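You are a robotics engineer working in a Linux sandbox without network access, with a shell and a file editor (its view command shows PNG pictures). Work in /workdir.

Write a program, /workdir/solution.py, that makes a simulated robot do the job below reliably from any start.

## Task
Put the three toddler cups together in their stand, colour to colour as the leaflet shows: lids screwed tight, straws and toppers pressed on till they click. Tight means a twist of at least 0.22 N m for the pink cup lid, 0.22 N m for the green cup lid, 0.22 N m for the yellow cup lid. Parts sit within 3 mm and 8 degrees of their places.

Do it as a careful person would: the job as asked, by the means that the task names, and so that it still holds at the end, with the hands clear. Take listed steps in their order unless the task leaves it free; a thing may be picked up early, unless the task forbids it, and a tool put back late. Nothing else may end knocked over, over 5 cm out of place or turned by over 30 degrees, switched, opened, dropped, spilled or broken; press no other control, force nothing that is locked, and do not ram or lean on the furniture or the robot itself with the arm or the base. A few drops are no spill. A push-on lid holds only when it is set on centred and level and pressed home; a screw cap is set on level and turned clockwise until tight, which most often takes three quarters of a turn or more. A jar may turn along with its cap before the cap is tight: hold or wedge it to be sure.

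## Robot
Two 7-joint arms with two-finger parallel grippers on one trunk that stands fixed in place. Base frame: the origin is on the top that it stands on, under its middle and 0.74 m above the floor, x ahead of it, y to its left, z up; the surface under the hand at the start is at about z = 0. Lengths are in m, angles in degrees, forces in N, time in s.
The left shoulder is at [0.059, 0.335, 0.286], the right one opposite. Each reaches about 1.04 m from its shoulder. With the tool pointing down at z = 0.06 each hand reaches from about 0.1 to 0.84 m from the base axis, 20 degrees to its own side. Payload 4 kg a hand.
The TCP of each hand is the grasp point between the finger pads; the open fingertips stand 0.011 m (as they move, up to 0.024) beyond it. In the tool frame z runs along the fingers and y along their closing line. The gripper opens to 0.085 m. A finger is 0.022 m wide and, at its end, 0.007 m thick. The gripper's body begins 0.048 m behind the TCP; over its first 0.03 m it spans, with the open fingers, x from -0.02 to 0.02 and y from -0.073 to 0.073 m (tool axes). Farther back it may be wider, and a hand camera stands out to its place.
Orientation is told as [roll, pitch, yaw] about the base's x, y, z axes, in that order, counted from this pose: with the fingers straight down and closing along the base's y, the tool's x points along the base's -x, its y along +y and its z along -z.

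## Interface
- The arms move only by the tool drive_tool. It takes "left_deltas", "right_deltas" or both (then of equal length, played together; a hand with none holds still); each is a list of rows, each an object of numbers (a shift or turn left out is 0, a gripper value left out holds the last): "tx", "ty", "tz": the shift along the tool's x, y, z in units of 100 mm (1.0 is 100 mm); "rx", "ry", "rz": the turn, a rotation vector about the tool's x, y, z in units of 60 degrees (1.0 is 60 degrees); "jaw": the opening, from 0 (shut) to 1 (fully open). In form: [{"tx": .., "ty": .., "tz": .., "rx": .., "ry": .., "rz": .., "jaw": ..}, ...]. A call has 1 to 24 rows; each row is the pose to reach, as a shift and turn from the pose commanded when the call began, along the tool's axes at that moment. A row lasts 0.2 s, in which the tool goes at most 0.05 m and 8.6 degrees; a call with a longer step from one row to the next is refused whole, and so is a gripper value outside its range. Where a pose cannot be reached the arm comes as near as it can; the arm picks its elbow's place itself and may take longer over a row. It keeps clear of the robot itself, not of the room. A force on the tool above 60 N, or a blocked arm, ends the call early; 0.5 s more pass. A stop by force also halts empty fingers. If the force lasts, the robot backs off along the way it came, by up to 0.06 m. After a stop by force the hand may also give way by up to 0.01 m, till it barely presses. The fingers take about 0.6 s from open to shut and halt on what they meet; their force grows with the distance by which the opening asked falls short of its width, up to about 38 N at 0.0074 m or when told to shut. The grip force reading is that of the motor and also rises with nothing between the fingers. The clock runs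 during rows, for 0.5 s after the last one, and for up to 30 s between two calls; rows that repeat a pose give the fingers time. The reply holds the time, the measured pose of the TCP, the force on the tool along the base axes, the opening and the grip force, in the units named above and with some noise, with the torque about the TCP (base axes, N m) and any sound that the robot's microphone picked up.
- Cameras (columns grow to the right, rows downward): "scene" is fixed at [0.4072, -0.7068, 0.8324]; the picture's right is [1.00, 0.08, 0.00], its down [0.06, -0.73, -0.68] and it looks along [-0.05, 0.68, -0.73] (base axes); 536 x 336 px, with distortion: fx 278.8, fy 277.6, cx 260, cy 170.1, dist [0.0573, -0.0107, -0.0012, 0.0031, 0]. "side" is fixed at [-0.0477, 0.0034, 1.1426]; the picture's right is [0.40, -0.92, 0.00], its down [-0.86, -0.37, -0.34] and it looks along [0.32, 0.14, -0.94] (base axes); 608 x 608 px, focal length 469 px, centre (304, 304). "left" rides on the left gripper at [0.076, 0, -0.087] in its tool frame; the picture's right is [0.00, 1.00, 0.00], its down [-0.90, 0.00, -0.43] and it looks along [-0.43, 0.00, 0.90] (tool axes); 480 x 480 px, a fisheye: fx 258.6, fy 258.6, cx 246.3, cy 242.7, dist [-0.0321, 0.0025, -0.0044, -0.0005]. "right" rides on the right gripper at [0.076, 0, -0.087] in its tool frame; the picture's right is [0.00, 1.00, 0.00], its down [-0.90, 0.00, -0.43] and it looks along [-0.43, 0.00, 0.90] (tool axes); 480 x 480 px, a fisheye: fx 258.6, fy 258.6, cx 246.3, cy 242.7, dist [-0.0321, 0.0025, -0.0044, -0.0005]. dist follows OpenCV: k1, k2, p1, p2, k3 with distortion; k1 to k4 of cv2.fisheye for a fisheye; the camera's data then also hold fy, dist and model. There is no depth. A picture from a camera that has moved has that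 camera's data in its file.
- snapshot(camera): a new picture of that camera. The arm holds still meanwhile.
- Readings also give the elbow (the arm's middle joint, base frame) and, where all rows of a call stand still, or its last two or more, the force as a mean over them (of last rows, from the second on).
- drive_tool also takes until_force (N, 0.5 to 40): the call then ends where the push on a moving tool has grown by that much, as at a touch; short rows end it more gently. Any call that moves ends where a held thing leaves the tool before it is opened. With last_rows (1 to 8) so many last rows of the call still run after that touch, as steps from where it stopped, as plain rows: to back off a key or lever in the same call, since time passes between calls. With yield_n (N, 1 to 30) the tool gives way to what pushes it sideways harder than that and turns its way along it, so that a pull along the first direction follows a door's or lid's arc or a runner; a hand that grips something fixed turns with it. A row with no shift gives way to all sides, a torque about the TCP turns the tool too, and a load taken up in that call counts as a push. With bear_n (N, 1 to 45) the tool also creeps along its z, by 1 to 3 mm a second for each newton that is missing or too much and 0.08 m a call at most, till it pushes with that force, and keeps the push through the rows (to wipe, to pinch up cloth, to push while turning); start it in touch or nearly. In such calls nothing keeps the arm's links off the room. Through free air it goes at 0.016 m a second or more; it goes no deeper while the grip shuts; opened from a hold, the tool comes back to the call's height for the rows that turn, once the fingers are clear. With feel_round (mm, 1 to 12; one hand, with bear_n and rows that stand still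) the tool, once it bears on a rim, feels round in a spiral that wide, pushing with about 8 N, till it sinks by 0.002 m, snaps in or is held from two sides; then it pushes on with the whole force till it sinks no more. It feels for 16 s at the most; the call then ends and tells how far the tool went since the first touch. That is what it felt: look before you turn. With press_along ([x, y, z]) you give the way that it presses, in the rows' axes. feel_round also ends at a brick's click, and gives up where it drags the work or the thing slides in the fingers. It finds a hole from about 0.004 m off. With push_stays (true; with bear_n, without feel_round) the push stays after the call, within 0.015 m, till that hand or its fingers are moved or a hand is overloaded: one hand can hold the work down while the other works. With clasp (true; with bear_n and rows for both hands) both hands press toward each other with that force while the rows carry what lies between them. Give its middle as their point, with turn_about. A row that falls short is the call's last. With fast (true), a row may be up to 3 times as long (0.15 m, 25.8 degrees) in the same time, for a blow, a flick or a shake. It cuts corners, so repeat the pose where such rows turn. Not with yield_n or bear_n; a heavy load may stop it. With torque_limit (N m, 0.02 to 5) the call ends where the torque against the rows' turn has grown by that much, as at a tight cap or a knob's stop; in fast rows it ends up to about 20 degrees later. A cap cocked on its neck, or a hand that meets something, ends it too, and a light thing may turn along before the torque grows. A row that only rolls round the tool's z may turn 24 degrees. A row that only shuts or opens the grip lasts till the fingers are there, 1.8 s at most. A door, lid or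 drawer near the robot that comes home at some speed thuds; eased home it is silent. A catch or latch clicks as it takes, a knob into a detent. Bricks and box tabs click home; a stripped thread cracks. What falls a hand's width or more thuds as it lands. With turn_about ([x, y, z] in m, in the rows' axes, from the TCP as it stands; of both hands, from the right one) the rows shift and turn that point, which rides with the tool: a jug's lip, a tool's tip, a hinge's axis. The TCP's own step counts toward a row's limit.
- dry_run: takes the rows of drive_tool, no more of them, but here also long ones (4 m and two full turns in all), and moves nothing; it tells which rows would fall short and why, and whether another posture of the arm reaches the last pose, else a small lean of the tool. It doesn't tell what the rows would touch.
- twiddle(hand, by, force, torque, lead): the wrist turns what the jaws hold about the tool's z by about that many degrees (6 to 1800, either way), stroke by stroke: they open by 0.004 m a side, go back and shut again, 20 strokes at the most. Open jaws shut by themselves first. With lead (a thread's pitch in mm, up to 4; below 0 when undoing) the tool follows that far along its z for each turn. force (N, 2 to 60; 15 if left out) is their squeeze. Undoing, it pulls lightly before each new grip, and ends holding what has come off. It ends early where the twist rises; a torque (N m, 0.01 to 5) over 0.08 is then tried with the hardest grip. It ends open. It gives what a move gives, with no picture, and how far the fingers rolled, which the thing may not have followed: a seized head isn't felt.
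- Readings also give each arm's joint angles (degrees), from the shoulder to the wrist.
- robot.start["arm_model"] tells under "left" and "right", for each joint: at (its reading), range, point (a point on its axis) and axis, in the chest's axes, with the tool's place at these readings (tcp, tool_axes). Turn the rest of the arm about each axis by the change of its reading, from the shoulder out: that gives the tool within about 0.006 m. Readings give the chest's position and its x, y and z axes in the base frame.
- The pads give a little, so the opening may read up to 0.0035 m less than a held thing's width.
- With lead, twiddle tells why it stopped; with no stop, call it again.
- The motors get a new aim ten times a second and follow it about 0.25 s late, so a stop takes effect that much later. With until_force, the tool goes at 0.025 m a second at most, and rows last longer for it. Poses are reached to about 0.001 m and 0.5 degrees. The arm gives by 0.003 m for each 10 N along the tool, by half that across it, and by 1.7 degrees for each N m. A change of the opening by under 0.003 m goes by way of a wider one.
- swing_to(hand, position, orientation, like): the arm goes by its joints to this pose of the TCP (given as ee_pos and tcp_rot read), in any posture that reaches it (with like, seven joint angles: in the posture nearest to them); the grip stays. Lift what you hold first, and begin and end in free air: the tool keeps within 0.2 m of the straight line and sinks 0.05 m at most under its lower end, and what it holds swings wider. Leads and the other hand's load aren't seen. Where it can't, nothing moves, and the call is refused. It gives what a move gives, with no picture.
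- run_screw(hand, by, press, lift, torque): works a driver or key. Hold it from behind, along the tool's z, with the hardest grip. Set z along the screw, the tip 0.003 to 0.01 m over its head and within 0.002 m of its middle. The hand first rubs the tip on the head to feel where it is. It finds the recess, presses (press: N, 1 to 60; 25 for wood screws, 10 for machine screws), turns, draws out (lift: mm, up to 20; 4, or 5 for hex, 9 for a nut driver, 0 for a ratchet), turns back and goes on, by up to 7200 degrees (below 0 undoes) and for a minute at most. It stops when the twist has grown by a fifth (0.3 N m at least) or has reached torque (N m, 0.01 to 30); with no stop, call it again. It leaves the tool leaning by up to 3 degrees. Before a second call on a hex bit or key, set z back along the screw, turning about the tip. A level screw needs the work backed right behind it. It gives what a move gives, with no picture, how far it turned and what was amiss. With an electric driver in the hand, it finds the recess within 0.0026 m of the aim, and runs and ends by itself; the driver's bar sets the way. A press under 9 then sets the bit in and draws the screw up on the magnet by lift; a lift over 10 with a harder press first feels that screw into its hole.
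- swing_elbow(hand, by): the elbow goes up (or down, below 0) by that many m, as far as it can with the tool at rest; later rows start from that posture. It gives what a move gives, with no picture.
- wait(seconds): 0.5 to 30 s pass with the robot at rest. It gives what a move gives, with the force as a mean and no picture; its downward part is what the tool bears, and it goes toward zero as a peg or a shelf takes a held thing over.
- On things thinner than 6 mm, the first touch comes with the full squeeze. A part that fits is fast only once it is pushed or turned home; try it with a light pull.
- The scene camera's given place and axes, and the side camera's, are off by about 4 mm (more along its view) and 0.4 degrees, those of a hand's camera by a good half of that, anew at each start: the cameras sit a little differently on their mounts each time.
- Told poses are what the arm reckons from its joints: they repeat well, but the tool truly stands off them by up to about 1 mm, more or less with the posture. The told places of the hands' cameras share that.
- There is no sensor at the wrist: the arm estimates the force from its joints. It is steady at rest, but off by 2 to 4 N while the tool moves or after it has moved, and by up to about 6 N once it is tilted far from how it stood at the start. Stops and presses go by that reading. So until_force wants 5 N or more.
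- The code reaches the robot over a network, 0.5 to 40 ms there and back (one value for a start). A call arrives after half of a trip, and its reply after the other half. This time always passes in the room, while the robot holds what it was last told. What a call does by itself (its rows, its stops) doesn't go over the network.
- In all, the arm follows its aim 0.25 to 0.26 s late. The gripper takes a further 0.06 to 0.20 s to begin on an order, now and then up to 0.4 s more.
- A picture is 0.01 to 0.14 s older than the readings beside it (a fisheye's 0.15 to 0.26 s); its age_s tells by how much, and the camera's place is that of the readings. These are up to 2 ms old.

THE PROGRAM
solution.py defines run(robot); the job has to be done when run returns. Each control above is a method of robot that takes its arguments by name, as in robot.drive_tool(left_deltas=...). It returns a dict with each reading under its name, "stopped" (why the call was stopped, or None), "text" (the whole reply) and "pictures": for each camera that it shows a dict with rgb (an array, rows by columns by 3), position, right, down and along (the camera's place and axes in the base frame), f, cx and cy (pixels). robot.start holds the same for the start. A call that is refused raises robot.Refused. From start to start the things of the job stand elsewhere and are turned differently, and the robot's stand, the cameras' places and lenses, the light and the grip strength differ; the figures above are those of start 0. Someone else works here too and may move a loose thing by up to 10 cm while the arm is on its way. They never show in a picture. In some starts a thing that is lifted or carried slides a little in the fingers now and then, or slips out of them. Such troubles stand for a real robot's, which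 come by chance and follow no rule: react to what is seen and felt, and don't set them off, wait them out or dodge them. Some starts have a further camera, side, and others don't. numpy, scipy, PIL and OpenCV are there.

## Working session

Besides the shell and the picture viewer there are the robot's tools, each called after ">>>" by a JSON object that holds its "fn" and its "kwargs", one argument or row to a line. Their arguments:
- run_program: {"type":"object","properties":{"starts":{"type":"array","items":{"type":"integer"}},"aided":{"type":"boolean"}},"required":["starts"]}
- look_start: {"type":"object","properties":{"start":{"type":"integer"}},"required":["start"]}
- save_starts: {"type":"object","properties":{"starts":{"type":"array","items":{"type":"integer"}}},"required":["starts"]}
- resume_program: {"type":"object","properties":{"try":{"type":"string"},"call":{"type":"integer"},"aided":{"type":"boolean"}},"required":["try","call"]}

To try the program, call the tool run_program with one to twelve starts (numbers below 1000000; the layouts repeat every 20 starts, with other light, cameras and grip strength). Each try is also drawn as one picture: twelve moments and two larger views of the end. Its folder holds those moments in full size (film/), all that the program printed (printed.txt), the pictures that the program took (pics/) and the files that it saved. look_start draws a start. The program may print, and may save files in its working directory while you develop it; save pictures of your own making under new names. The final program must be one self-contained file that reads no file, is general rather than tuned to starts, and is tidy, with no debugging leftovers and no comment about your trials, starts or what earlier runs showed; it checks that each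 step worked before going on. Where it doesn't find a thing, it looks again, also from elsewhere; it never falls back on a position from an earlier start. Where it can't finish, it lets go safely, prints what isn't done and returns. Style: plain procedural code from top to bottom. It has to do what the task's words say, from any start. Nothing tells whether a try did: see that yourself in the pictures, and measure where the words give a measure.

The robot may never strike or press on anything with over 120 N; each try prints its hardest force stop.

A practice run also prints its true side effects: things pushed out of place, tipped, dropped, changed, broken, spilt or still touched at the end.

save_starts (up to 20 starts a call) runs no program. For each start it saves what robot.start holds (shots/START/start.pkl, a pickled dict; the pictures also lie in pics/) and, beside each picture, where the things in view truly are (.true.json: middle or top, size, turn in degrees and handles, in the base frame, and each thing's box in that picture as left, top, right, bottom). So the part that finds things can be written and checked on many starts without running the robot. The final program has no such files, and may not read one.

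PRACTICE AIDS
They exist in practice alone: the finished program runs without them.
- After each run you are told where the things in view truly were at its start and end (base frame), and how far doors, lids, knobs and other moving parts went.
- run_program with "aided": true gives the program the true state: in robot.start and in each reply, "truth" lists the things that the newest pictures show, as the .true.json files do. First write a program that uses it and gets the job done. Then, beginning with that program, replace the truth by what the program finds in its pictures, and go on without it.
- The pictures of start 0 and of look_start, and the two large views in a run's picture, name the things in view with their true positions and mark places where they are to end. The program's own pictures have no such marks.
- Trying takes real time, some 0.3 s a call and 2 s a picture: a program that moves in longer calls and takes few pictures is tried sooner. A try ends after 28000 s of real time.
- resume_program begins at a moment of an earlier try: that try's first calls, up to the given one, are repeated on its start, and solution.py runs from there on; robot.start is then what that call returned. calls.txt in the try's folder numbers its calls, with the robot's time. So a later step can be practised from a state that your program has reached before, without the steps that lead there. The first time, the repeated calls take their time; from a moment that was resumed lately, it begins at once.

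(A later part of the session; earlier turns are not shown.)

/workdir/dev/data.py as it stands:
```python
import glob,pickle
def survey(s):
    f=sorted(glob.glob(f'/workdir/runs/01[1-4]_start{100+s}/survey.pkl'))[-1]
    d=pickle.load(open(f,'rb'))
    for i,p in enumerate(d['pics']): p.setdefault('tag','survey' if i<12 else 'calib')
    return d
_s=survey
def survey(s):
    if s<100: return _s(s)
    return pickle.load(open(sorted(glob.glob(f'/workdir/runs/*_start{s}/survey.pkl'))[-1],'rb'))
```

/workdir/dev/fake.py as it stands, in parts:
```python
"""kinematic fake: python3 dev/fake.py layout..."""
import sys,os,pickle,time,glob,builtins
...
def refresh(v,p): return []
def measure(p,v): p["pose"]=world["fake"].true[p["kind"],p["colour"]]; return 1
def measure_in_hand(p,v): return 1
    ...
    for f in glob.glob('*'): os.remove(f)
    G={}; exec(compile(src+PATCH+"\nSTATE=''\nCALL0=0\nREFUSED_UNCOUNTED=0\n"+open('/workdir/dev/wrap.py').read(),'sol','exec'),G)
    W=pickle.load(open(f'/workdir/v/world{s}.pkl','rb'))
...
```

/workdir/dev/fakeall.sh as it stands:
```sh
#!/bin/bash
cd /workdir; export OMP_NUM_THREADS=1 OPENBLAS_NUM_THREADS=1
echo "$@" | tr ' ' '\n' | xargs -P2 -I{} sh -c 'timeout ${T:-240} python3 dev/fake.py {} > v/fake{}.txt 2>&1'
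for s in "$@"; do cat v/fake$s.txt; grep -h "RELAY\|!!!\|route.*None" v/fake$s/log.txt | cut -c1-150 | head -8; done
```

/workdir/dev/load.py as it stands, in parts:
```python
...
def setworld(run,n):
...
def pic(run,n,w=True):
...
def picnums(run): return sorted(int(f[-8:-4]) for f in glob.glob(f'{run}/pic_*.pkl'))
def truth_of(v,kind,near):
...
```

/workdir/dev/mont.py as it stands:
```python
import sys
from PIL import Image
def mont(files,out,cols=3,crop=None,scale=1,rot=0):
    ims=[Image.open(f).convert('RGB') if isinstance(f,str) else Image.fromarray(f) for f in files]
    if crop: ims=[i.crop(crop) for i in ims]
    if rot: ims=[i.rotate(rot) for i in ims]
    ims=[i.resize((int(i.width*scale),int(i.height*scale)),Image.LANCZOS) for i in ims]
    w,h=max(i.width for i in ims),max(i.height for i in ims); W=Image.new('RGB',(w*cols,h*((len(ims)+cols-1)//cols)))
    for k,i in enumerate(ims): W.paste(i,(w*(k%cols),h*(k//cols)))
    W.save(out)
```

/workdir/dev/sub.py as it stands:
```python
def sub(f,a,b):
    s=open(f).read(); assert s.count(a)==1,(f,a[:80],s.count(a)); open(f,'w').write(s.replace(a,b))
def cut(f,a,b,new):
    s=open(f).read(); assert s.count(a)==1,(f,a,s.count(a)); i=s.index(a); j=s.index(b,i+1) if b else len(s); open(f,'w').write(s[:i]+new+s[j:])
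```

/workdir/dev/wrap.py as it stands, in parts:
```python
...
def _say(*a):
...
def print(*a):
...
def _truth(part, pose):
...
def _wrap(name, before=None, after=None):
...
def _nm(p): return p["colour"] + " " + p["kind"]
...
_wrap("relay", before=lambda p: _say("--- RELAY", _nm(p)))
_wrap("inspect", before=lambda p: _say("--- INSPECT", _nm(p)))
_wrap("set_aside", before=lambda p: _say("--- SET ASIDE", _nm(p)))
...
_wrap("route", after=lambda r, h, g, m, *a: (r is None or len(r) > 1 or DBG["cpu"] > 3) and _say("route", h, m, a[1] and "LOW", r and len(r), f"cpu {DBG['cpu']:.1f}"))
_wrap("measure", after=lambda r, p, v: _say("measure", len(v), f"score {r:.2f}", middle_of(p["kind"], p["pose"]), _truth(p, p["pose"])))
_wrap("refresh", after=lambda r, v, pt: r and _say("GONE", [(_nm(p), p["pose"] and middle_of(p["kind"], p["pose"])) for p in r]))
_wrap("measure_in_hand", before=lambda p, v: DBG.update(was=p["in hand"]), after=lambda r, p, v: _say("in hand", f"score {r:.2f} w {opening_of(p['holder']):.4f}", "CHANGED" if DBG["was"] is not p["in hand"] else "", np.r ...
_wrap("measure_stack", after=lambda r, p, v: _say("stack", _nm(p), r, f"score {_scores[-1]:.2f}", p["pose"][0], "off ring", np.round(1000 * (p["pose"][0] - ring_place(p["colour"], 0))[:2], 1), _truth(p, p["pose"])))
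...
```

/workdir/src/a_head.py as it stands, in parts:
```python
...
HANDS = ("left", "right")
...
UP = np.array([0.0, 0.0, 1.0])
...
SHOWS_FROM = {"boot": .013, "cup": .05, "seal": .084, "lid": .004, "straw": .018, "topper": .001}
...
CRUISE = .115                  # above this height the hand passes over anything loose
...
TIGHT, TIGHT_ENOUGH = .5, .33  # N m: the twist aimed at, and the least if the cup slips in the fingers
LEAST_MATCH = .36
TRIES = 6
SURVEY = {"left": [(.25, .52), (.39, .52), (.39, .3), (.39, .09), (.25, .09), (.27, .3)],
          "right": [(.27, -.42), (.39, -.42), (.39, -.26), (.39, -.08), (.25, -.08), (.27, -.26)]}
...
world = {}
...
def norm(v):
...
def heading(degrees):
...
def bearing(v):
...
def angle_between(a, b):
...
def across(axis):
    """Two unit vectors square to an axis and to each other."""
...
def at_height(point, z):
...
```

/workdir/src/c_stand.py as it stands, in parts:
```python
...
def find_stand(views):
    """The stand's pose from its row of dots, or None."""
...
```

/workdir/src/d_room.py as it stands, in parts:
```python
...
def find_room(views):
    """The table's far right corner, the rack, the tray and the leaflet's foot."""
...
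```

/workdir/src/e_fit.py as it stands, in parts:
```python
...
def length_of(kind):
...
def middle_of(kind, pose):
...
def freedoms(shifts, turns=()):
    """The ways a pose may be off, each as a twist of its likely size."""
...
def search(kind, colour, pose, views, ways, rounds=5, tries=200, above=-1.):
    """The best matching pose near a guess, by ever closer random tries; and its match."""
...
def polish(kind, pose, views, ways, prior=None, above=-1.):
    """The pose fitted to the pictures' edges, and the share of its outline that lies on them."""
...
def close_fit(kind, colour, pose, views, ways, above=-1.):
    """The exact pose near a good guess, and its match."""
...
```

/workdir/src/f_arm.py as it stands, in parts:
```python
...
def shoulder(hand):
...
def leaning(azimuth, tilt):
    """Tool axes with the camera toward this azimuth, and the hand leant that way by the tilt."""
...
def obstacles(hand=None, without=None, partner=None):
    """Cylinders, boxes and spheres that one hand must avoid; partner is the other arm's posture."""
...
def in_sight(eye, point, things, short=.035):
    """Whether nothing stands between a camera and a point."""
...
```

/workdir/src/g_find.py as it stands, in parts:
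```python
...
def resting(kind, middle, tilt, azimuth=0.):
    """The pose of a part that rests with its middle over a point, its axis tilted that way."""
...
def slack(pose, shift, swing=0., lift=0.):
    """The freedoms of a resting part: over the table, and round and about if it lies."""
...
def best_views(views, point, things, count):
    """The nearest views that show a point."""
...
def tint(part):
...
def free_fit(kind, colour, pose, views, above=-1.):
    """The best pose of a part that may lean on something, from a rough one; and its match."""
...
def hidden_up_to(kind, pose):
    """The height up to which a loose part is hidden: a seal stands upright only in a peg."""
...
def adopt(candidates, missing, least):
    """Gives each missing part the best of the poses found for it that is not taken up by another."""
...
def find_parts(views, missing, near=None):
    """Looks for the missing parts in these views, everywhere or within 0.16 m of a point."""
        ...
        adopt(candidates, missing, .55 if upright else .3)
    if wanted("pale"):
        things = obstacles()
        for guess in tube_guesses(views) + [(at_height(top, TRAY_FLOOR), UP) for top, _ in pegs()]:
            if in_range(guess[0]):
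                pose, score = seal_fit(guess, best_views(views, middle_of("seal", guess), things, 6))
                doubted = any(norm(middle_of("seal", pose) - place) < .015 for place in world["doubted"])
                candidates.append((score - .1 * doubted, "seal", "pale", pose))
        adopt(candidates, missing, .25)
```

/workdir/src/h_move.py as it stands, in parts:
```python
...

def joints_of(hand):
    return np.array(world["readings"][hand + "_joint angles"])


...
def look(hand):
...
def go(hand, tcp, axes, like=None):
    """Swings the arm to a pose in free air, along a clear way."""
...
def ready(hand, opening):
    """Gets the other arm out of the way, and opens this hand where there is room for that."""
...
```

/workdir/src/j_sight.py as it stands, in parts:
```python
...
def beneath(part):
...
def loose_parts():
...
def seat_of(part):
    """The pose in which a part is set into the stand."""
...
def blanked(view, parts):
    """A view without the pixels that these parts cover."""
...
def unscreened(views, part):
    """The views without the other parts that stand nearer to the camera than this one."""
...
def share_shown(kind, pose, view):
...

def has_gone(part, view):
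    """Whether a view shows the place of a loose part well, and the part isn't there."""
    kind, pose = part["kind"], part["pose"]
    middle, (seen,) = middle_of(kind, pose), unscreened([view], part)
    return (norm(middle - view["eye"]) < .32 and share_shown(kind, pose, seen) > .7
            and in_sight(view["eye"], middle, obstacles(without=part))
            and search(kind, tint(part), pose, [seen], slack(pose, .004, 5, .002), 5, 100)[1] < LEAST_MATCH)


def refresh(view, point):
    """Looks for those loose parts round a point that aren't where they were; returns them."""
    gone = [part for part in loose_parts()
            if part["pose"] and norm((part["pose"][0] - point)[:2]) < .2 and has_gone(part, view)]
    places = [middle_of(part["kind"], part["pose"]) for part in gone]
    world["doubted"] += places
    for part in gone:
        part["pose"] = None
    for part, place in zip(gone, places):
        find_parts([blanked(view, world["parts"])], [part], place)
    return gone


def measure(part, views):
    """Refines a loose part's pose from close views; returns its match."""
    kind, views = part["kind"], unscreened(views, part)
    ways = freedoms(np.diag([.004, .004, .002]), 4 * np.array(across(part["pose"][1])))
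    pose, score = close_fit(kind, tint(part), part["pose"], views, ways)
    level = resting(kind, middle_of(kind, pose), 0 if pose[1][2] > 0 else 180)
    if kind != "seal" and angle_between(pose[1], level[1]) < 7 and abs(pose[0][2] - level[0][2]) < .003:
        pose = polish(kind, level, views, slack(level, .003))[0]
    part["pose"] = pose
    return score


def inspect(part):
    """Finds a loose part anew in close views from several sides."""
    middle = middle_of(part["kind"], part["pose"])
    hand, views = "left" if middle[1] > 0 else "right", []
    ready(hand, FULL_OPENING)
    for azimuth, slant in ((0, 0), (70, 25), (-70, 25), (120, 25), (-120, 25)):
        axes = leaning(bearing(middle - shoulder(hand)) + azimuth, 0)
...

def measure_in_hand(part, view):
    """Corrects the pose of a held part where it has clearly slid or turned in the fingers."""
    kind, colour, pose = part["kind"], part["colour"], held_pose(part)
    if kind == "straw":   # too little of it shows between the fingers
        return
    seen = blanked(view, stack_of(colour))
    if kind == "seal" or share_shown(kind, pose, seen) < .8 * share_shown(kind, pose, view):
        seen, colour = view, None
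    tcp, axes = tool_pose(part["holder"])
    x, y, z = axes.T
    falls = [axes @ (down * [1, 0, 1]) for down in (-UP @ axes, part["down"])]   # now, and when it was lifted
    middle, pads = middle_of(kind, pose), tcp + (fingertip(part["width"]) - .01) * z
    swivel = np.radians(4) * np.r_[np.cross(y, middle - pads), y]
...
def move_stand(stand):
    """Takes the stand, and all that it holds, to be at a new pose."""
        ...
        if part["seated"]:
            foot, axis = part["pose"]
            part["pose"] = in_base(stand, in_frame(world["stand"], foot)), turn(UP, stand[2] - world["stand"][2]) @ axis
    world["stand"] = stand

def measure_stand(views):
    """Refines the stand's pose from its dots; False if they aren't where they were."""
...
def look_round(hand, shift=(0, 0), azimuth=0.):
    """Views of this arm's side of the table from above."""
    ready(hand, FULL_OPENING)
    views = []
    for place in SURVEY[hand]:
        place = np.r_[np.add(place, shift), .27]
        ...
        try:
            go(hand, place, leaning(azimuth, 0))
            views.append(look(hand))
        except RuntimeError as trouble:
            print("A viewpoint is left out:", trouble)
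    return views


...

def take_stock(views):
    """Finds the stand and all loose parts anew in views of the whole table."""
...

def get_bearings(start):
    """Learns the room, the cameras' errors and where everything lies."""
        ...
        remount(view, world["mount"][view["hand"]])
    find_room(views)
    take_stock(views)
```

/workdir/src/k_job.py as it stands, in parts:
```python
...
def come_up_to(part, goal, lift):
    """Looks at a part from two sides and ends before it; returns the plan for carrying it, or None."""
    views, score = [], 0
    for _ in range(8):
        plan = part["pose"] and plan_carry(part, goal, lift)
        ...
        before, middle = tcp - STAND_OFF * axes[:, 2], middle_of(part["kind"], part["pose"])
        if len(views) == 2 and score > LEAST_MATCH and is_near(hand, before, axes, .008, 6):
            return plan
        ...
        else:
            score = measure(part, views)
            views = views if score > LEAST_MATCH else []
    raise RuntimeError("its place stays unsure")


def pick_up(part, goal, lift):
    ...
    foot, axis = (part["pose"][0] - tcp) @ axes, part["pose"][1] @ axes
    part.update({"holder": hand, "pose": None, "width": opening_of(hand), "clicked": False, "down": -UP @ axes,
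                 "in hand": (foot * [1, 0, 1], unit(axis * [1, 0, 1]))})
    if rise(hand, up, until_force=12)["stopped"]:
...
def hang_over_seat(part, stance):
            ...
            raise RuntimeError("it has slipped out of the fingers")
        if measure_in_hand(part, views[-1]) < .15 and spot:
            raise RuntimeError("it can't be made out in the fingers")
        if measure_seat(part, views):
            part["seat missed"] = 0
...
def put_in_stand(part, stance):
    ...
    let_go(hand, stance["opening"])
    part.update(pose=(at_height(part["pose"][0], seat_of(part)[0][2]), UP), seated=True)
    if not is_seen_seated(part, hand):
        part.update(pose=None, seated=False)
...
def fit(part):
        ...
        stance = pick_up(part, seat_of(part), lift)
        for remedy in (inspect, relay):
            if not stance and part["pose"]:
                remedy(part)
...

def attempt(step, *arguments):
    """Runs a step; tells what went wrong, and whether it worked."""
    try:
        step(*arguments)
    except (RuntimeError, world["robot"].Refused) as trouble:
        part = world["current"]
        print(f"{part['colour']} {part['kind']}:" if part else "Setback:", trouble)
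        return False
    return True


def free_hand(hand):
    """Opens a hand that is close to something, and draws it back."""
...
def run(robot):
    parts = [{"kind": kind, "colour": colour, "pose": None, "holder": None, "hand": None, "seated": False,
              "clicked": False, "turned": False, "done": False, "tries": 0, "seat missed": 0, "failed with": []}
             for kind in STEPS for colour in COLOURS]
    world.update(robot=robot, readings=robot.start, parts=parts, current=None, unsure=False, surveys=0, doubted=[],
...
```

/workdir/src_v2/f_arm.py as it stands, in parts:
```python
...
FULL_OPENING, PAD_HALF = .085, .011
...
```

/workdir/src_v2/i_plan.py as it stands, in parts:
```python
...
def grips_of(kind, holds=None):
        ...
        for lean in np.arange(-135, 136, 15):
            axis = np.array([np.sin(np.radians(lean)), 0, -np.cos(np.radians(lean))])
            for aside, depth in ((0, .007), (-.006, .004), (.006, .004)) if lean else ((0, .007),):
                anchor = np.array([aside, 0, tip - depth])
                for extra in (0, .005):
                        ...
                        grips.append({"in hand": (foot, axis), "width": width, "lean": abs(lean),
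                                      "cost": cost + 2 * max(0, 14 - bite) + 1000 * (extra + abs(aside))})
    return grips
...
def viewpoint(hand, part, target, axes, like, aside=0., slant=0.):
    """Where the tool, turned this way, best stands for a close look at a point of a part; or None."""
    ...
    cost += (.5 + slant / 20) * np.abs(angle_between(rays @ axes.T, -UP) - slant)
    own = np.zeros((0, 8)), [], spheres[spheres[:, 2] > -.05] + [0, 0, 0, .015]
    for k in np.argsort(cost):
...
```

```bash
cd /workdir; cat > /tmp/e3.py <<'EOF'
exec(open('dev/sub.py').read())
f='src/j_sight.py'
cut(f,"def has_gone(","def measure_in_hand(",'''def has_gone(part, view):
    """Whether a view shows the place of a loose part well, and the part isn't there."""
    kind, pose = part["kind"], part["pose"]
    middle, (seen,), ways = middle_of(kind, pose), unscreened([view], part), slack(pose, .004, 5, .002)
    return (norm(middle - view["eye"]) < .32 and share_shown(kind, pose, seen) > .7
            and in_sight(view["eye"], middle, obstacles(without=part))
            and search(kind, tint(part), pose, [seen], ways, 5, 100, hidden_up_to(kind, pose))[1] < FAINT_MATCH)


def refresh(view, point):
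    """Looks for those loose parts round a point that aren't where they were; returns them."""
    gone = [part for part in loose_parts()
            if part["pose"] and norm((part["pose"][0] - point)[:2]) < .2 and has_gone(part, view)]
    places = [middle_of(part["kind"], part["pose"]) for part in gone]
    world["doubted"] += places
    for part in gone:
        part["pose"] = None
    for part, place in zip(gone, places):
        find_parts([blanked(view, world["parts"])], [part], place)
        world["unsure"] |= not part["pose"]
    return gone


def measure(part, views):
    """Refines a loose part's pose from close views; returns whether they show it there."""
    kind, views, above = part["kind"], unscreened(views, part), hidden_up_to(part["kind"], part["pose"])
    ways = freedoms(np.diag([.004, .004, .002]), 4 * np.array(across(part["pose"][1])))
    pose, part["score"] = close_fit(kind, tint(part), part["pose"], views, ways, above)
    level = resting(kind, middle_of(kind, pose), 0 if pose[1][2] > 0 else 180)
    if kind != "seal" and angle_between(pose[1], level[1]) < 7 and abs(pose[0][2] - level[0][2]) < .003:
        pose = polish(kind, level, views, slack(level, .003))[0]
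    if part["score"] > LEAST_MATCH:
        part["pose"] = pose
    return part["score"] > LEAST_MATCH


def inspect(part):
    """Finds a loose part anew in close views from several sides."""
    middle = middle_of(part["kind"], part["pose"])
    hand, views = "left" if middle[1] > 0 else "right", []
    ready(hand, FULL_OPENING)
    for azimuth, slant in ((0, 0), (70, 25), (-70, 25), (120, 25), (-120, 25)):
        axes = leaning(bearing(middle - shoulder(hand)) + azimuth, 0)
        spot = len(views) < 3 and viewpoint(hand, part, middle, axes, joints_of(hand), slant=slant)
        if spot and attempt(go, hand, *spot):
            views.append(look(hand))
    if not views:
        return
    measured = measure(part, views) and {"pose": part["pose"], "score": part["score"]}
    part.update(pose=None, score=0)
    find_parts([blanked(view, world["parts"]) for view in views], [part], middle)
    if measured and measured["score"] > part["score"] - .05:
        part.update(measured)
    if not part["pose"]:
        world["doubted"].append(middle)


''')
cut(f,"def take_stock(","def get_bearings(",'''def find_stray(part, views):
    """Looks for a part in and over its seat, where a failed try may have left it."""
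    kind, seat = part["kind"], seat_of(part)
    showing = best_views(views, seat[0] + length_of(kind) * UP, obstacles(), 4)
    pose, score = free_fit(kind, tint(part), seat, showing, SHOWS_FROM[kind])
    if score > .5 and pose[0][2] > seat[0][2] - .004:
        part.update(pose=pose, score=score)


def take_stock(views):
    """Finds the stand and the missing parts in views of the whole table, and checks doubtful finds."""
    stand = find_stand(views) if not measure_stand(views) else None
    if stand is not None:
        move_stand(stand)
        measure_stand(views)
    for part in loose_parts():
        if not part["pose"] and part["carried"] and (not beneath(part) or beneath(part)["seated"]):
            find_stray(part, views)
    for _ in range(3):
        missing = [part for part in loose_parts() if not part["pose"]]
        find_parts([blanked(view, world["parts"]) for view in views], missing)
        doubtful = [part for part in missing if part["pose"] and part["score"] < SURE_MATCH]
        for part in doubtful:
            inspect(part)
        if all(part["pose"] for part in doubtful):
            break


def survey():
    """Looks the whole table over again, each time from other places; after a setback, for all loose parts."""
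    world["surveys"] += 1
    shift = .03 * heading(137. * world["surveys"])[:2] - [.02, 0]
    views = [view for hand in HANDS for view in look_round(hand, shift, 15. * (-1) ** world["surveys"])]
    for part in loose_parts() if world["unsure"] else ():
        part["pose"] = None
    world["unsure"] = False
    take_stock(views)


''')
sub(f,'''    find_room(views)
    take_stock(views)''','''    find_room(views)
    take_stock(views)
    del views
    if not all(part["pose"] for part in world["parts"]):
        survey()''')
sub(f,'''        try:
            go(hand, place, leaning(azimuth, 0))
            views.append(look(hand))
        except RuntimeError as trouble:
            print("A viewpoint is left out:", trouble)
''','''        if attempt(go, hand, place, leaning(azimuth, 0)):
            views.append(look(hand))
''')
sub(f,'''            try:
                go(hand, place, leaning(azimuth, 0))
                close.append(look(hand))
            except RuntimeError as trouble:
                print("A viewpoint is left out:", trouble)
''','''            if attempt(go, hand, place, leaning(azimuth, 0)):
                close.append(look(hand))
''')
sub('src/a_head.py',"LEAST_MATCH = .36\n","FAINT_MATCH, LEAST_MATCH, SURE_MATCH = .25, .36, .4\n")
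sub('src/g_find.py','adopt(candidates, missing, .25)','adopt(candidates, missing, FAINT_MATCH if near is None else LEAST_MATCH)')
f='src/k_job.py'
cut(f,"def attempt(","def free_hand(","")
sub('src/h_move.py',"def joints_of(",'''def attempt(step, *arguments):
    """Runs a step; tells what went wrong, and returns whether it worked."""
    try:
        step(*arguments)
    except (RuntimeError, world["robot"].Refused) as trouble:
        part = world["current"]
        print(f"{part['colour']} {part['kind']}:" if part else "Setback:", trouble)
        return False
    return True


def joints_of(''')
sub(f,"    views, score = [], 0\n    for _ in range(8):","    views = []\n    for _ in range(8):")
sub(f,"if len(views) == 2 and score > LEAST_MATCH and is_near","if len(views) == 2 and is_near")
sub(f,'''        else:
            score = measure(part, views)
            views = views if score > LEAST_MATCH else []
''','''        elif not measure(part, views):
            views = []
            inspect(part)
''')
sub(f,'''        if measure_in_hand(part, views[-1]) < .15 and spot:
            raise RuntimeError("it can't be made out in the fingers")
''','''        measure_in_hand(part, views[-1])
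''')
sub(f,'''"clicked": False, "down": -UP @ axes,
                 "in hand"''','''"clicked": False, "carried": True,
                 "down": -UP @ axes, "in hand"''')
sub(f,'''        for remedy in (inspect, relay):
''','''        if not stance and part["tries"] == 1:   # there may be more room once the others of its kind are in
            return
        for remedy in (inspect, relay):
''')
sub(f,'''              "clicked": False, "turned": False, "done": False, "tries": 0, "seat missed": 0, "failed with": []}
             for kind''','''              "carried": False, "clicked": False, "turned": False, "done": False, "tries": 0, "seat missed": 0,
              "failed with": []} for kind''')
f='src/i_plan.py'
sub(f,'''            axis = np.array([np.sin(np.radians(lean)), 0, -np.cos(np.radians(lean))])
''','''            axis = np.array([np.sin(np.radians(lean)), 0, -np.cos(np.radians(lean))])
            blind = 20 * (kind == "seal" and 0 < lean < 75)   # its disc would hide its tube from the camera
''')
sub(f,'"cost": cost + 2 * max','"cost": cost + blind + 2 * max')
sub(f,'''    own = np.zeros((0, 8))''','''    cost += 1500 * np.clip(CRUISE + .01 - tcp[:, 2], 0, 1) * all(it["holder"] != hand for it in world["parts"])
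    own = np.zeros((0, 8))''')
f='dev/wrap.py'
sub(f,'''_say("measure", len(v), f"score {r:.2f}"''','''_say("measure", len(v), f"score {p.get('score', 1):.2f}"''')
sub(f,'''f"score {r:.2f} w {opening_of''','''f"w {opening_of''')
sub(f,'''_wrap("inspect", before=lambda p: _say("--- INSPECT", _nm(p)))''','''_wrap("inspect", before=lambda p: _say("--- INSPECT", _nm(p), p.get("score")), after=lambda r, p: _say("inspected", p.get("score"), p["pose"] and middle_of(p["kind"], p["pose"]), _truth(p, p["pose"])))''')
EOF
python3 /tmp/e3.py; grep -n "attempt" src/*.py | head -30;  for s in 16 18 19; do echo -n "$s: "; tail -2 v/fake$s.txt 2>/dev/null | tr '\n' ' '; echo; done; grep -c "LOW\|RELAY\|!!!" v/fake*/log.txt | tr '\n' ' '
```

```text
src/h_move.py:16:def attempt(step, *arguments):
src/j_sight.py:105:        if spot and attempt(go, hand, *spot):
src/j_sight.py:227:        if attempt(go, hand, place, leaning(azimuth, 0)):
src/j_sight.py:238:            if attempt(go, hand, place, leaning(azimuth, 0)):
src/k_job.py:378:                attempt(set_aside, part)
src/k_job.py:381:                attempt(let_go, part["holder"], min(part["width"] + .012, FULL_OPENING))
src/k_job.py:384:        attempt(free_hand, hand)
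src/k_job.py:401:    if attempt(get_bearings, robot.start) or attempt(get_bearings, robot.start):
src/k_job.py:405:            if not attempt(fit, part):
src/k_job.py:410:        attempt(park, hand)
16: [697 968s] All three cups are together.     sim 968s swing 393s calls 697 cpu 83s 
18: --- layout 18 
19: 
v/fake0/log.txt:0 v/fake1/log.txt:1 v/fake10/log.txt:0 v/fake11/log.txt:0 v/fake12/log.txt:0 v/fake13/log.txt:1 v/fake14/log.txt:0 v/fake15/log.txt:0 v/fake16/log.txt:0 v/fake17/log.txt:2 v/fake18/log.txt:0 v/fake2/log.txt:0 v/fake3/log.txt:1 v/fake4/log.txt:0 v/fake5/log.txt:2 v/fake6/log.txt:0 v/fake7/log.txt:0 v/fake8/log.txt:0 v/fake9/log.txt:1 
```

```bash
cd /workdir; sed -i 's/^TRIES = 6/TRIES = 7/' src/a_head.py; cat > dev/z6.py <<'EOF'
exec(open('dev/load.py').read())
import resource
rss=lambda: resource.getrusage(resource.RUSAGE_SELF).ru_maxrss//1024
print('rss',rss())
def inspect(p): print('   inspect',p['kind'],p['score'])
# surveys after trouble
for run in ['runs/018_start%d'%s for s in map(int,sys.argv[1:])]:
    L=open(run+'/log.txt').read().splitlines(); N=picnums(run)
    for i,l in enumerate(L):
        if '--- SURVEY' not in l: continue
        a=int(l[1:].split()[0]); e=next(m for m in L[i:] if ' stock ' in m); b=int(e[1:].split()[0])
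        setworld(run,a); V=[pic(run,k,False) for k in N if a<k<=b]
        for p in world['parts']: p['carried']=p['tries']>0
        for p in loose_parts(): p['pose']=None
        world['doubted']=[]; t0=time.time(); take_stock(V); T=[t for v in V for t in v['truth']]
        def err(p):
            t=truth_of({'truth':T},p['kind'],middle_of(p['kind'],p['pose'])); return '?' if not t else round(1000*norm(t['centre']-middle_of(p['kind'],p['pose'])))
        print(run,a,f'{time.time()-t0:.0f}s rss',rss(),' '.join(f"{p['colour'][0]}{p['kind']}:"+('MISSING' if not p['pose'] else f"{p['score']:.2f}/{err(p)}") for p in loose_parts()),flush=True); del V
EOF
export OMP_NUM_THREADS=1 OPENBLAS_NUM_THREADS=1; time python3 dev/z6.py 12 17 11 5 8
```

```text
< truncated: earlier output is in /tmp/bash_jobs.1000/52985765700c/stdout >
1 glid:0.89/1 ylid:0.85/? pstraw:0.77/1 gstraw:0.81/1 ystraw:0.77/? ptopper:0.79/8 gtopper:0.88/2 ytopper:0.85/?
runs/018_start17 909 7s rss 211 plid:0.91/1 glid:0.91/1 ylid:0.90/? pstraw:0.75/1 gstraw:0.82/0 ystraw:0.79/? ptopper:0.80/8 gtopper:0.86/3 ytopper:0.84/?
runs/018_start17 1228 7s rss 211 plid:0.91/2 pstraw:0.78/1 gstraw:0.80/1 ystraw:0.77/? ptopper:0.79/8 gtopper:0.87/2 ytopper:0.84/?
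runs/018_start17 1268 6s rss 211 pseal:0.79/6 plid:0.91/2 pstraw:0.76/0 gstraw:0.80/0 ystraw:0.77/? ptopper:0.77/8 gtopper:0.88/3 ytopper:0.84/?
runs/018_start17 1311 6s rss 211 pseal:0.76/5 plid:0.90/1 pstraw:0.73/0 gstraw:0.81/0 ystraw:0.78/? ptopper:0.79/8 gtopper:0.87/3 ytopper:0.83/?
runs/018_start11 370 19s rss 211 gseal:0.53/3 yseal:0.50/3 plid:0.91/2 glid:0.89/2 ylid:0.94/? pstraw:0.74/1 gstraw:0.64/1 ystraw:0.76/? ptopper:0.82/8 gtopper:0.90/2 ytopper:0.86/?
runs/018_start11 426 19s rss 211 gseal:0.50/3 yseal:0.49/2 plid:0.90/2 glid:0.88/2 ylid:0.93/? pstraw:0.75/1 gstraw:0.65/1 ystraw:0.76/? ptopper:0.80/8 gtopper:0.90/2 ytopper:0.86/?
runs/018_start11 519 19s rss 211 yseal:0.51/1 plid:0.89/1 glid:0.87/2 ylid:0.95/? pstraw:0.75/1 gstraw:0.66/2 ystraw:0.78/? ptopper:0.80/8 gtopper:0.90/2 ytopper:0.83/?
runs/018_start5 179 20s rss 211 yboot:0.95/0 pcup:0.90/1 gcup:0.85/1 ycup:0.79/1 pseal:0.65/3 gseal:0.60/2 yseal:0.49/1 plid:0.85/1 glid:0.85/1 ylid:0.94/? pstraw:0.69/1 gstraw:0.73/2 ystraw:0.75/? ptopper:0.77/8 gtopper:0.83/2 ytopper:0.70/?
runs/018_start5 374 21s rss 211 gcup:0.87/1 ycup:0.79/2 pseal:0.61/2 gseal:0.60/2 yseal:0.47/2 plid:0.86/1 glid:0.85/1 ylid:0.94/? pstraw:0.71/1 gstraw:0.76/2 ystraw:0.76/? ptopper:0.77/8 gtopper:0.84/2 ytopper:0.74/?
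runs/018_start5 542 22s rss 211 gseal:0.64/3 yseal:0.49/2 plid:0.85/1 glid:0.84/1 ylid:0.93/? pstraw:0.72/1 gstraw:0.75/2 ystraw:0.76/? ptopper:0.74/8 gtopper:0.78/2 ytopper:0.70/?
runs/018_start8 325 28s rss 212 gseal:0.46/5 yseal:MISSING plid:0.76/1 glid:0.73/6 ylid:0.83/? pstraw:0.58/2 gstraw:0.77/1 ystraw:0.63/? ptopper:0.73/8 gtopper:0.90/2 ytopper:0.76/?
   inspect seal 0.31224254041366645
   inspect seal 0.25377391523553083
runs/018_start8 382 27s rss 212 gseal:0.31/? yseal:0.25/? plid:0.83/1 glid:0.73/6 ylid:0.76/? pstraw:0.55/2 gstraw:0.77/2 ystraw:0.59/? ptopper:0.72/8 gtopper:0.91/2 ytopper:0.77/?
   inspect seal 0.29158553003861265
runs/018_start8 460 24s rss 212 gseal:0.29/? yseal:MISSING plid:0.79/2 glid:0.74/5 ylid:0.64/? pstraw:0.59/2 gstraw:0.77/2 ystraw:0.59/? ptopper:0.71/8 gtopper:0.91/2 ytopper:0.78/?
   inspect seal 0.37567411260326805
runs/018_start8 523 24s rss 212 gseal:0.41/5 yseal:0.38/? plid:0.83/1 glid:0.76/6 ylid:0.70/? pstraw:0.50/2 gstraw:0.77/1 ystraw:0.61/? ptopper:0.74/8 gtopper:0.92/2 ytopper:0.74/?
   inspect seal 0.2673718381032764
runs/018_start8 599 24s rss 212 gseal:0.44/5 yseal:0.27/? plid:0.80/1 glid:0.70/6 ylid:0.63/? pstraw:0.58/2 gstraw:0.77/2 ystraw:0.59/? ptopper:0.72/8 gtopper:0.82/2 ytopper:0.78/?
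   inspect seal 0.3724331293390732
runs/018_start8 646 23s rss 212 gseal:0.43/4 yseal:0.37/? plid:0.81/1 glid:0.77/6 ylid:0.73/? pstraw:0.50/2 gstraw:0.80/2 ystraw:0.59/? ptopper:0.74/8 gtopper:0.90/2 ytopper:0.75/?
   inspect seal 0.3871451931974317
runs/018_start8 695 19s rss 212 gseal:0.39/? yseal:MISSING plid:0.83/1 glid:0.77/6 ylid:0.68/? pstraw:0.57/3 gstraw:0.78/1 ystraw:0.61/? ptopper:0.76/8 gtopper:0.90/2 ytopper:0.80/?
   inspect seal 0.2640967838267099
runs/018_start8 740 23s rss 212 gseal:0.45/? yseal:0.26/? plid:0.81/1 glid:0.74/6 ylid:0.79/? pstraw:0.49/3 gstraw:0.77/2 ystraw:0.62/? ptopper:0.72/8 gtopper:0.89/2 ytopper:0.79/?
runs/018_start8 790 23s rss 212 gseal:MISSING yseal:MISSING plid:0.76/1 glid:0.73/5 ylid:0.82/? pstraw:0.60/2 gstraw:0.75/2 ystraw:0.63/? ptopper:0.73/8 gtopper:0.92/2 ytopper:0.79/?
   inspect seal 0.3379427970772677
runs/018_start8 837 29s rss 212 gseal:0.34/? yseal:MISSING plid:0.83/1 glid:0.74/6 ylid:0.72/? pstraw:0.65/2 gstraw:0.77/1 ystraw:0.61/? ptopper:0.71/8 gtopper:0.90/2 ytopper:0.78/?
Still running in the background as job /tmp/bash_jobs.1000/52985765700c (pid 20953).
```

```bash
cd /workdir; head -c 3000 /tmp/bash_jobs.1000/52985765700c/stdout; cat /tmp/bash_jobs.1000/52985765700c/rc; kill -- -$(cat /tmp/bash_jobs.1000/52985765700c/pid); for s in 18 19; do echo -n "$s: "; tail -2 v/fake$s.txt 2>/dev/null | tr '\n' ' '; echo; done; grep -n "^\[12[0-9][0-9] \|^\[13[0-9][0-9] " runs/018_start17/log.txt | cut -c1-170 | head -30
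```

```text
rss 96
runs/018_start12 384 18s rss 209 yseal:0.54/1 plid:0.90/2 glid:0.87/1 ylid:0.79/? pstraw:0.81/1 gstraw:0.75/3 ystraw:0.74/? ptopper:0.75/8 gtopper:0.84/2 ytopper:0.84/?
runs/018_start17 330 23s rss 211 pseal:0.59/0 gseal:0.57/0 yseal:0.44/1 plid:0.93/1 glid:0.90/1 ylid:0.86/? pstraw:0.77/1 gstraw:0.80/0 ystraw:0.75/? ptopper:0.79/8 gtopper:0.87/2 ytopper:0.83/?
runs/018_start17 386 19s rss 211 pseal:0.63/1 gseal:0.51/1 yseal:0.44/1 plid:0.92/1 glid:0.89/1 ylid:0.78/? pstraw:0.77/0 gstraw:0.82/1 ystraw:0.79/? ptopper:0.78/8 gtopper:0.87/3 ytopper:0.85/?
runs/018_start17 446 17s rss 211 pseal:0.60/1 gseal:0.57/1 yseal:0.46/1 plid:0.91/1 glid:0.89/1 ylid:0.88/? pstraw:0.75/1 gstraw:0.81/1 ystraw:0.78/? ptopper:0.79/8 gtopper:0.87/3 ytopper:0.84/?
runs/018_start17 490 19s rss 211 pseal:0.63/1 gseal:0.54/1 yseal:0.43/2 plid:0.92/1 glid:0.88/1 ylid:0.77/? pstraw:0.76/1 gstraw:0.81/1 ystraw:0.77/? ptopper:0.80/8 gtopper:0.88/2 ytopper:0.84/?
runs/018_start17 551 21s rss 211 pseal:0.62/1 gseal:0.54/1 yseal:0.45/2 plid:0.91/1 glid:0.90/1 ylid:0.89/? pstraw:0.79/1 gstraw:0.81/1 ystraw:0.77/? ptopper:0.77/8 gtopper:0.86/3 ytopper:0.84/?
runs/018_start17 602 18s rss 211 pseal:0.62/1 gseal:0.58/? yseal:0.56/1 plid:0.92/1 glid:0.89/1 ylid:0.84/? pstraw:0.75/1 gstraw:0.78/1 ystraw:0.79/? ptopper:0.77/8 gtopper:0.88/3 ytopper:0.84/?
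runs/018_start17 685 17s rss 211 gseal:0.53/1 yseal:0.42/1 plid:0.91/1 glid:0.89/1 ylid:0.85/? pstraw:0.77/1 gstraw:0.81/1 ystraw:0.77/? ptopper:0.79/8 gtopper:0.88/2 ytopper:0.85/?
runs/018_start17 909 7s rss 211 plid:0.91/1 glid:0.91/1 ylid:0.90/? pstraw:0.75/1 gstraw:0.82/0 ystraw:0.79/? ptopper:0.80/8 gtopper:0.86/3 ytopper:0.84/?
runs/018_start17 1228 7s rss 211 plid:0.91/2 pstraw:0.78/1 gstraw:0.80/1 ystraw:0.77/? ptopper:0.79/8 gtopper:0.87/2 ytopper:0.84/?
runs/018_start17 1268 6s rss 211 pseal:0.79/6 plid:0.91/2 pstraw:0.76/0 gstraw:0.80/0 ystraw:0.77/? ptopper:0.77/8 gtopper:0.88/3 ytopper:0.84/?
runs/018_start17 1311 6s rss 211 pseal:0.76/5 plid:0.90/1 pstraw:0.73/0 gstraw:0.81/0 ystraw:0.78/? ptopper:0.79/8 gtopper:0.87/3 ytopper:0.83/?
runs/018_start11 370 19s rss 211 gseal:0.53/3 yseal:0.50/3 plid:0.91/2 glid:0.89/2 ylid:0.94/? pstraw:0.74/1 gstraw:0.64/1 ystraw:0.76/? ptopper:0.82/8 gtopper:0.90/2 ytopper:0.86/?
runs/018_start11 426 19s rss 211 gseal:0.50/3 yseal:0.49/2 plid:0.90/2 glid:0.88/2 ylid:0.93/? pstraw:0.75/1 gstraw:0.65/1 ystraw:0.76/? ptopper:0.80/8 gtopper:0.90/2 ytopper:0.86/?
runs/018_start11 519 19s rss 211 yseal:0.51/1 plid:0.89/1 glid:0.87/2 ylid:0.95/? pstraw:0.75/1 gstraw:0.66/2 ystraw:0.78/? ptopper:0.80/8 gtopper:0.90/2 ytopper:0.83/?
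runs/018_start5 179 20s rss 211 yboot:0.95/0 pcup:0.90/1 gcup:0.85/1 ycup:0.79/1 pseal:0.65/3 gseal:0.60/2 yseal:0.49/1 plid:0.85/1 glid:0.85/1 ylid:0.94/? pstraw:0.69/1 gstraw:0.73/2 ystraw:0.75/? ptopper:0.77/8 gtopper:0.83/2 ytopper:0.70/?
runs/018_start5 374 21s rss 211 gcup:0.87/1 ycup:0.79/2 pseal:0.61/2 gseal:0.60/2 yseal:0.47/2 plid:0.86/1 glid:0.85/1 0
18: [778 1046s] All three cups are together.     sim 1046s swing 451s calls 778 cpu 55s 
19: [701 983s] All three cups are together.     sim 983s swing 407s calls 701 cpu 66s 
503:[1203 2346s] measure 1 score 0.95 [0.24   0.1405 0.018 ] err [-0.  -0.5 -1. ] tilt 0.0/0
504:[1203 2346s] plan left cost 19 lean -15 w 0.058 open 0.076/0.076 cpu 0.5
505:[1206 2350s] measure 2 score 0.93 [0.24   0.1405 0.018 ] err [-0.  -0.5 -1. ] tilt 0.0/0
506:[1206 2350s] plan left cost 19 lean -15 w 0.058 open 0.076/0.076 cpu 0.5
507:[1212 2359s] gripped left 0.0581 26.3 F [-1.0, -0.7, -0.9]
508:[1216 2364s] in hand score 0.90 w 0.0581  [0. 0. 0.] 0.0 err [-0.2  0.2 -0.4] tilt 0.2/0
509:[1216 2364s] stand False [  0.389    0.1203 269.3049]
510:[1216 2364s] stack pink seal False score 0.24 [0.3773 0.2201 0.029 ] off ring [-12.9  -0.2] err [-12.7   2.1  -0.8] tilt 0.0/0
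511:[1216 2364s] seat False [0.3773 0.2201 0.107 ] err [-12.7   2.1  -0.8] tilt 0.0/0
512:[1216 2364s] route left 0.02 2 cpu 0.3
513:[1220 2369s] in hand score 0.91 w 0.0581  [0. 0. 0.] 0.0 err [ 0.3 -0.8 -1.1] tilt 0.2/0
514:[1220 2369s] stand False [  0.389    0.1203 269.3049]
515:[1220 2369s] stack pink seal False score 0.26 [0.3773 0.2201 0.029 ] off ring [-12.9  -0.2] err [-12.7   2.1  -0.8] tilt 0.0/0
516:[1220 2369s] seat False [0.3773 0.2201 0.107 ] err [-12.7   2.1  -0.8] tilt 0.0/0
517:[1220 2369s] PRINT pink lid: its seat isn't where it was
518:[1220 2369s] --- SET ASIDE pink lid
519:[1220 2369s] route left 0.02 2 cpu 0.5
520:[1224 2376s] in hand score 0.94 w 0.0581  [0. 0. 0.] 0.0 err [ 0.3 -1.  -1.1] tilt 0.2/0
521:[1228 2384s] === FIT pink lid try 3 (array([0.2397, 0.04  , 0.0177]), array([0.0011, 0.0036, 1.    ]))
522:[1228 2384s] --- SURVEY
523:[1229 2385s] route left 0.02 2 cpu 0.1
524:[1268 2440s] stand True [  0.3888   0.1207 269.3577]
525:[1268 2440s] stock cpu 5 [  0.3888   0.1207 269.3577] plid:0.91t0 pstraw:0.79t103 gstraw:0.80t0 ystraw:0.77t0 ptopper:0.79t0 gtopper:0.87t0 ytopper:0.84t0
526:[1268 2440s] PRINT pink lid: the part beneath it is missing
527:[1268 2440s] === FIT pink seal try 4 None
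528:[1268 2440s] --- SURVEY
529:[1306 2498s] stand True [  0.3888   0.1203 269.2346]
530:[1306 2498s] stock cpu 6 [  0.3888   0.1203 269.2346] pseal:0.61t7 plid:0.90t0 pstraw:0.77t103 gstraw:0.80t0 ystraw:0.77t0 ptopper:0.77t0 gtopper:0.88t0 ytopper:0.84t
531:[1306 2498s] plan left cost 147 lean -15 w 0.014 open 0.032/0.032 cpu 1.3
532:[1311 2513s] GONE [('pink seal', None)]bash: kill: (-20953) - No such process
```

```bash
cd /workdir; python3 - <<'EOF'
exec(open('dev/sub.py').read())
sub('src/k_job.py','''    part.update(pose=(at_height(part["pose"][0], seat_of(part)[0][2]), UP), seated=True)
''','''    foot, axis = part["pose"]
    part.update(pose=(at_height(foot + SHOWS_FROM[part["kind"]] * axis, seat_of(part)[0][2]), UP), seated=True)
''')
EOF
export OMP_NUM_THREADS=1 OPENBLAS_NUM_THREADS=1; bash dev/fakeall.sh 5 17; python3 -m pyflakes --version 2>/dev/null; python3 dev/build.py debug; cp -r src src_v3
```

```text
--- layout 5
[702 993s] All three cups are together.
    sim 993s swing 416s calls 702 cpu 59s
[200 283s] route left 0.02 False None cpu 0.8
[200 283s] route left 0.012 False None cpu 1.2
[213 303s] route left 0.02 False None cpu 0.8
[213 303s] route left 0.012 False None cpu 1.3
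--- layout 17
Traceback (most recent call last):
  File "sol", line 2281, in run
  File "sol", line 2098, in run
  File "sol", line 1020, in attempt
  File "sol", line 2232, in g
  File "sol", line 2050, in fit
  File "sol", line 2232, in g
  File "sol", line 1483, in inspect
KeyError: 'score'

    sim 337s swing 168s calls 236 cpu 19s
[67 97s] route left 0.02 False None cpu 0.1
2217 lines
```

```bash
cd /workdir; python3 - <<'EOF'
exec(open('dev/sub.py').read())
sub('src/k_job.py','''              "failed with": []} for kind''','''              "score": 0, "failed with": []} for kind''')
sub('dev/fake.py','''def measure(p,v): p["pose"]=world["fake"].true[p["kind"],p["colour"]]; return 1''','''def measure(p,v): p["pose"]=world["fake"].true[p["kind"],p["colour"]]; p["score"]=1; return 1''')
EOF
export OMP_NUM_THREADS=1 OPENBLAS_NUM_THREADS=1; bash dev/fakeall.sh 17 8; python3 dev/build.py debug; rm -rf src_v3; cp -r src src_v3
```

```text
--- layout 17
[771 1114s] All three cups are together.
    sim 1114s swing 490s calls 771 cpu 89s
[67 97s] route left 0.02 False None cpu 0.1
[236 337s] --- RELAY green seal
[620 894s] --- RELAY pink straw
--- layout 8
[712 997s] All three cups are together.
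    sim 997s swing 416s calls 712 cpu 43s
[153 197s] route left 0.02 False None cpu 0.7
2217 lines
```

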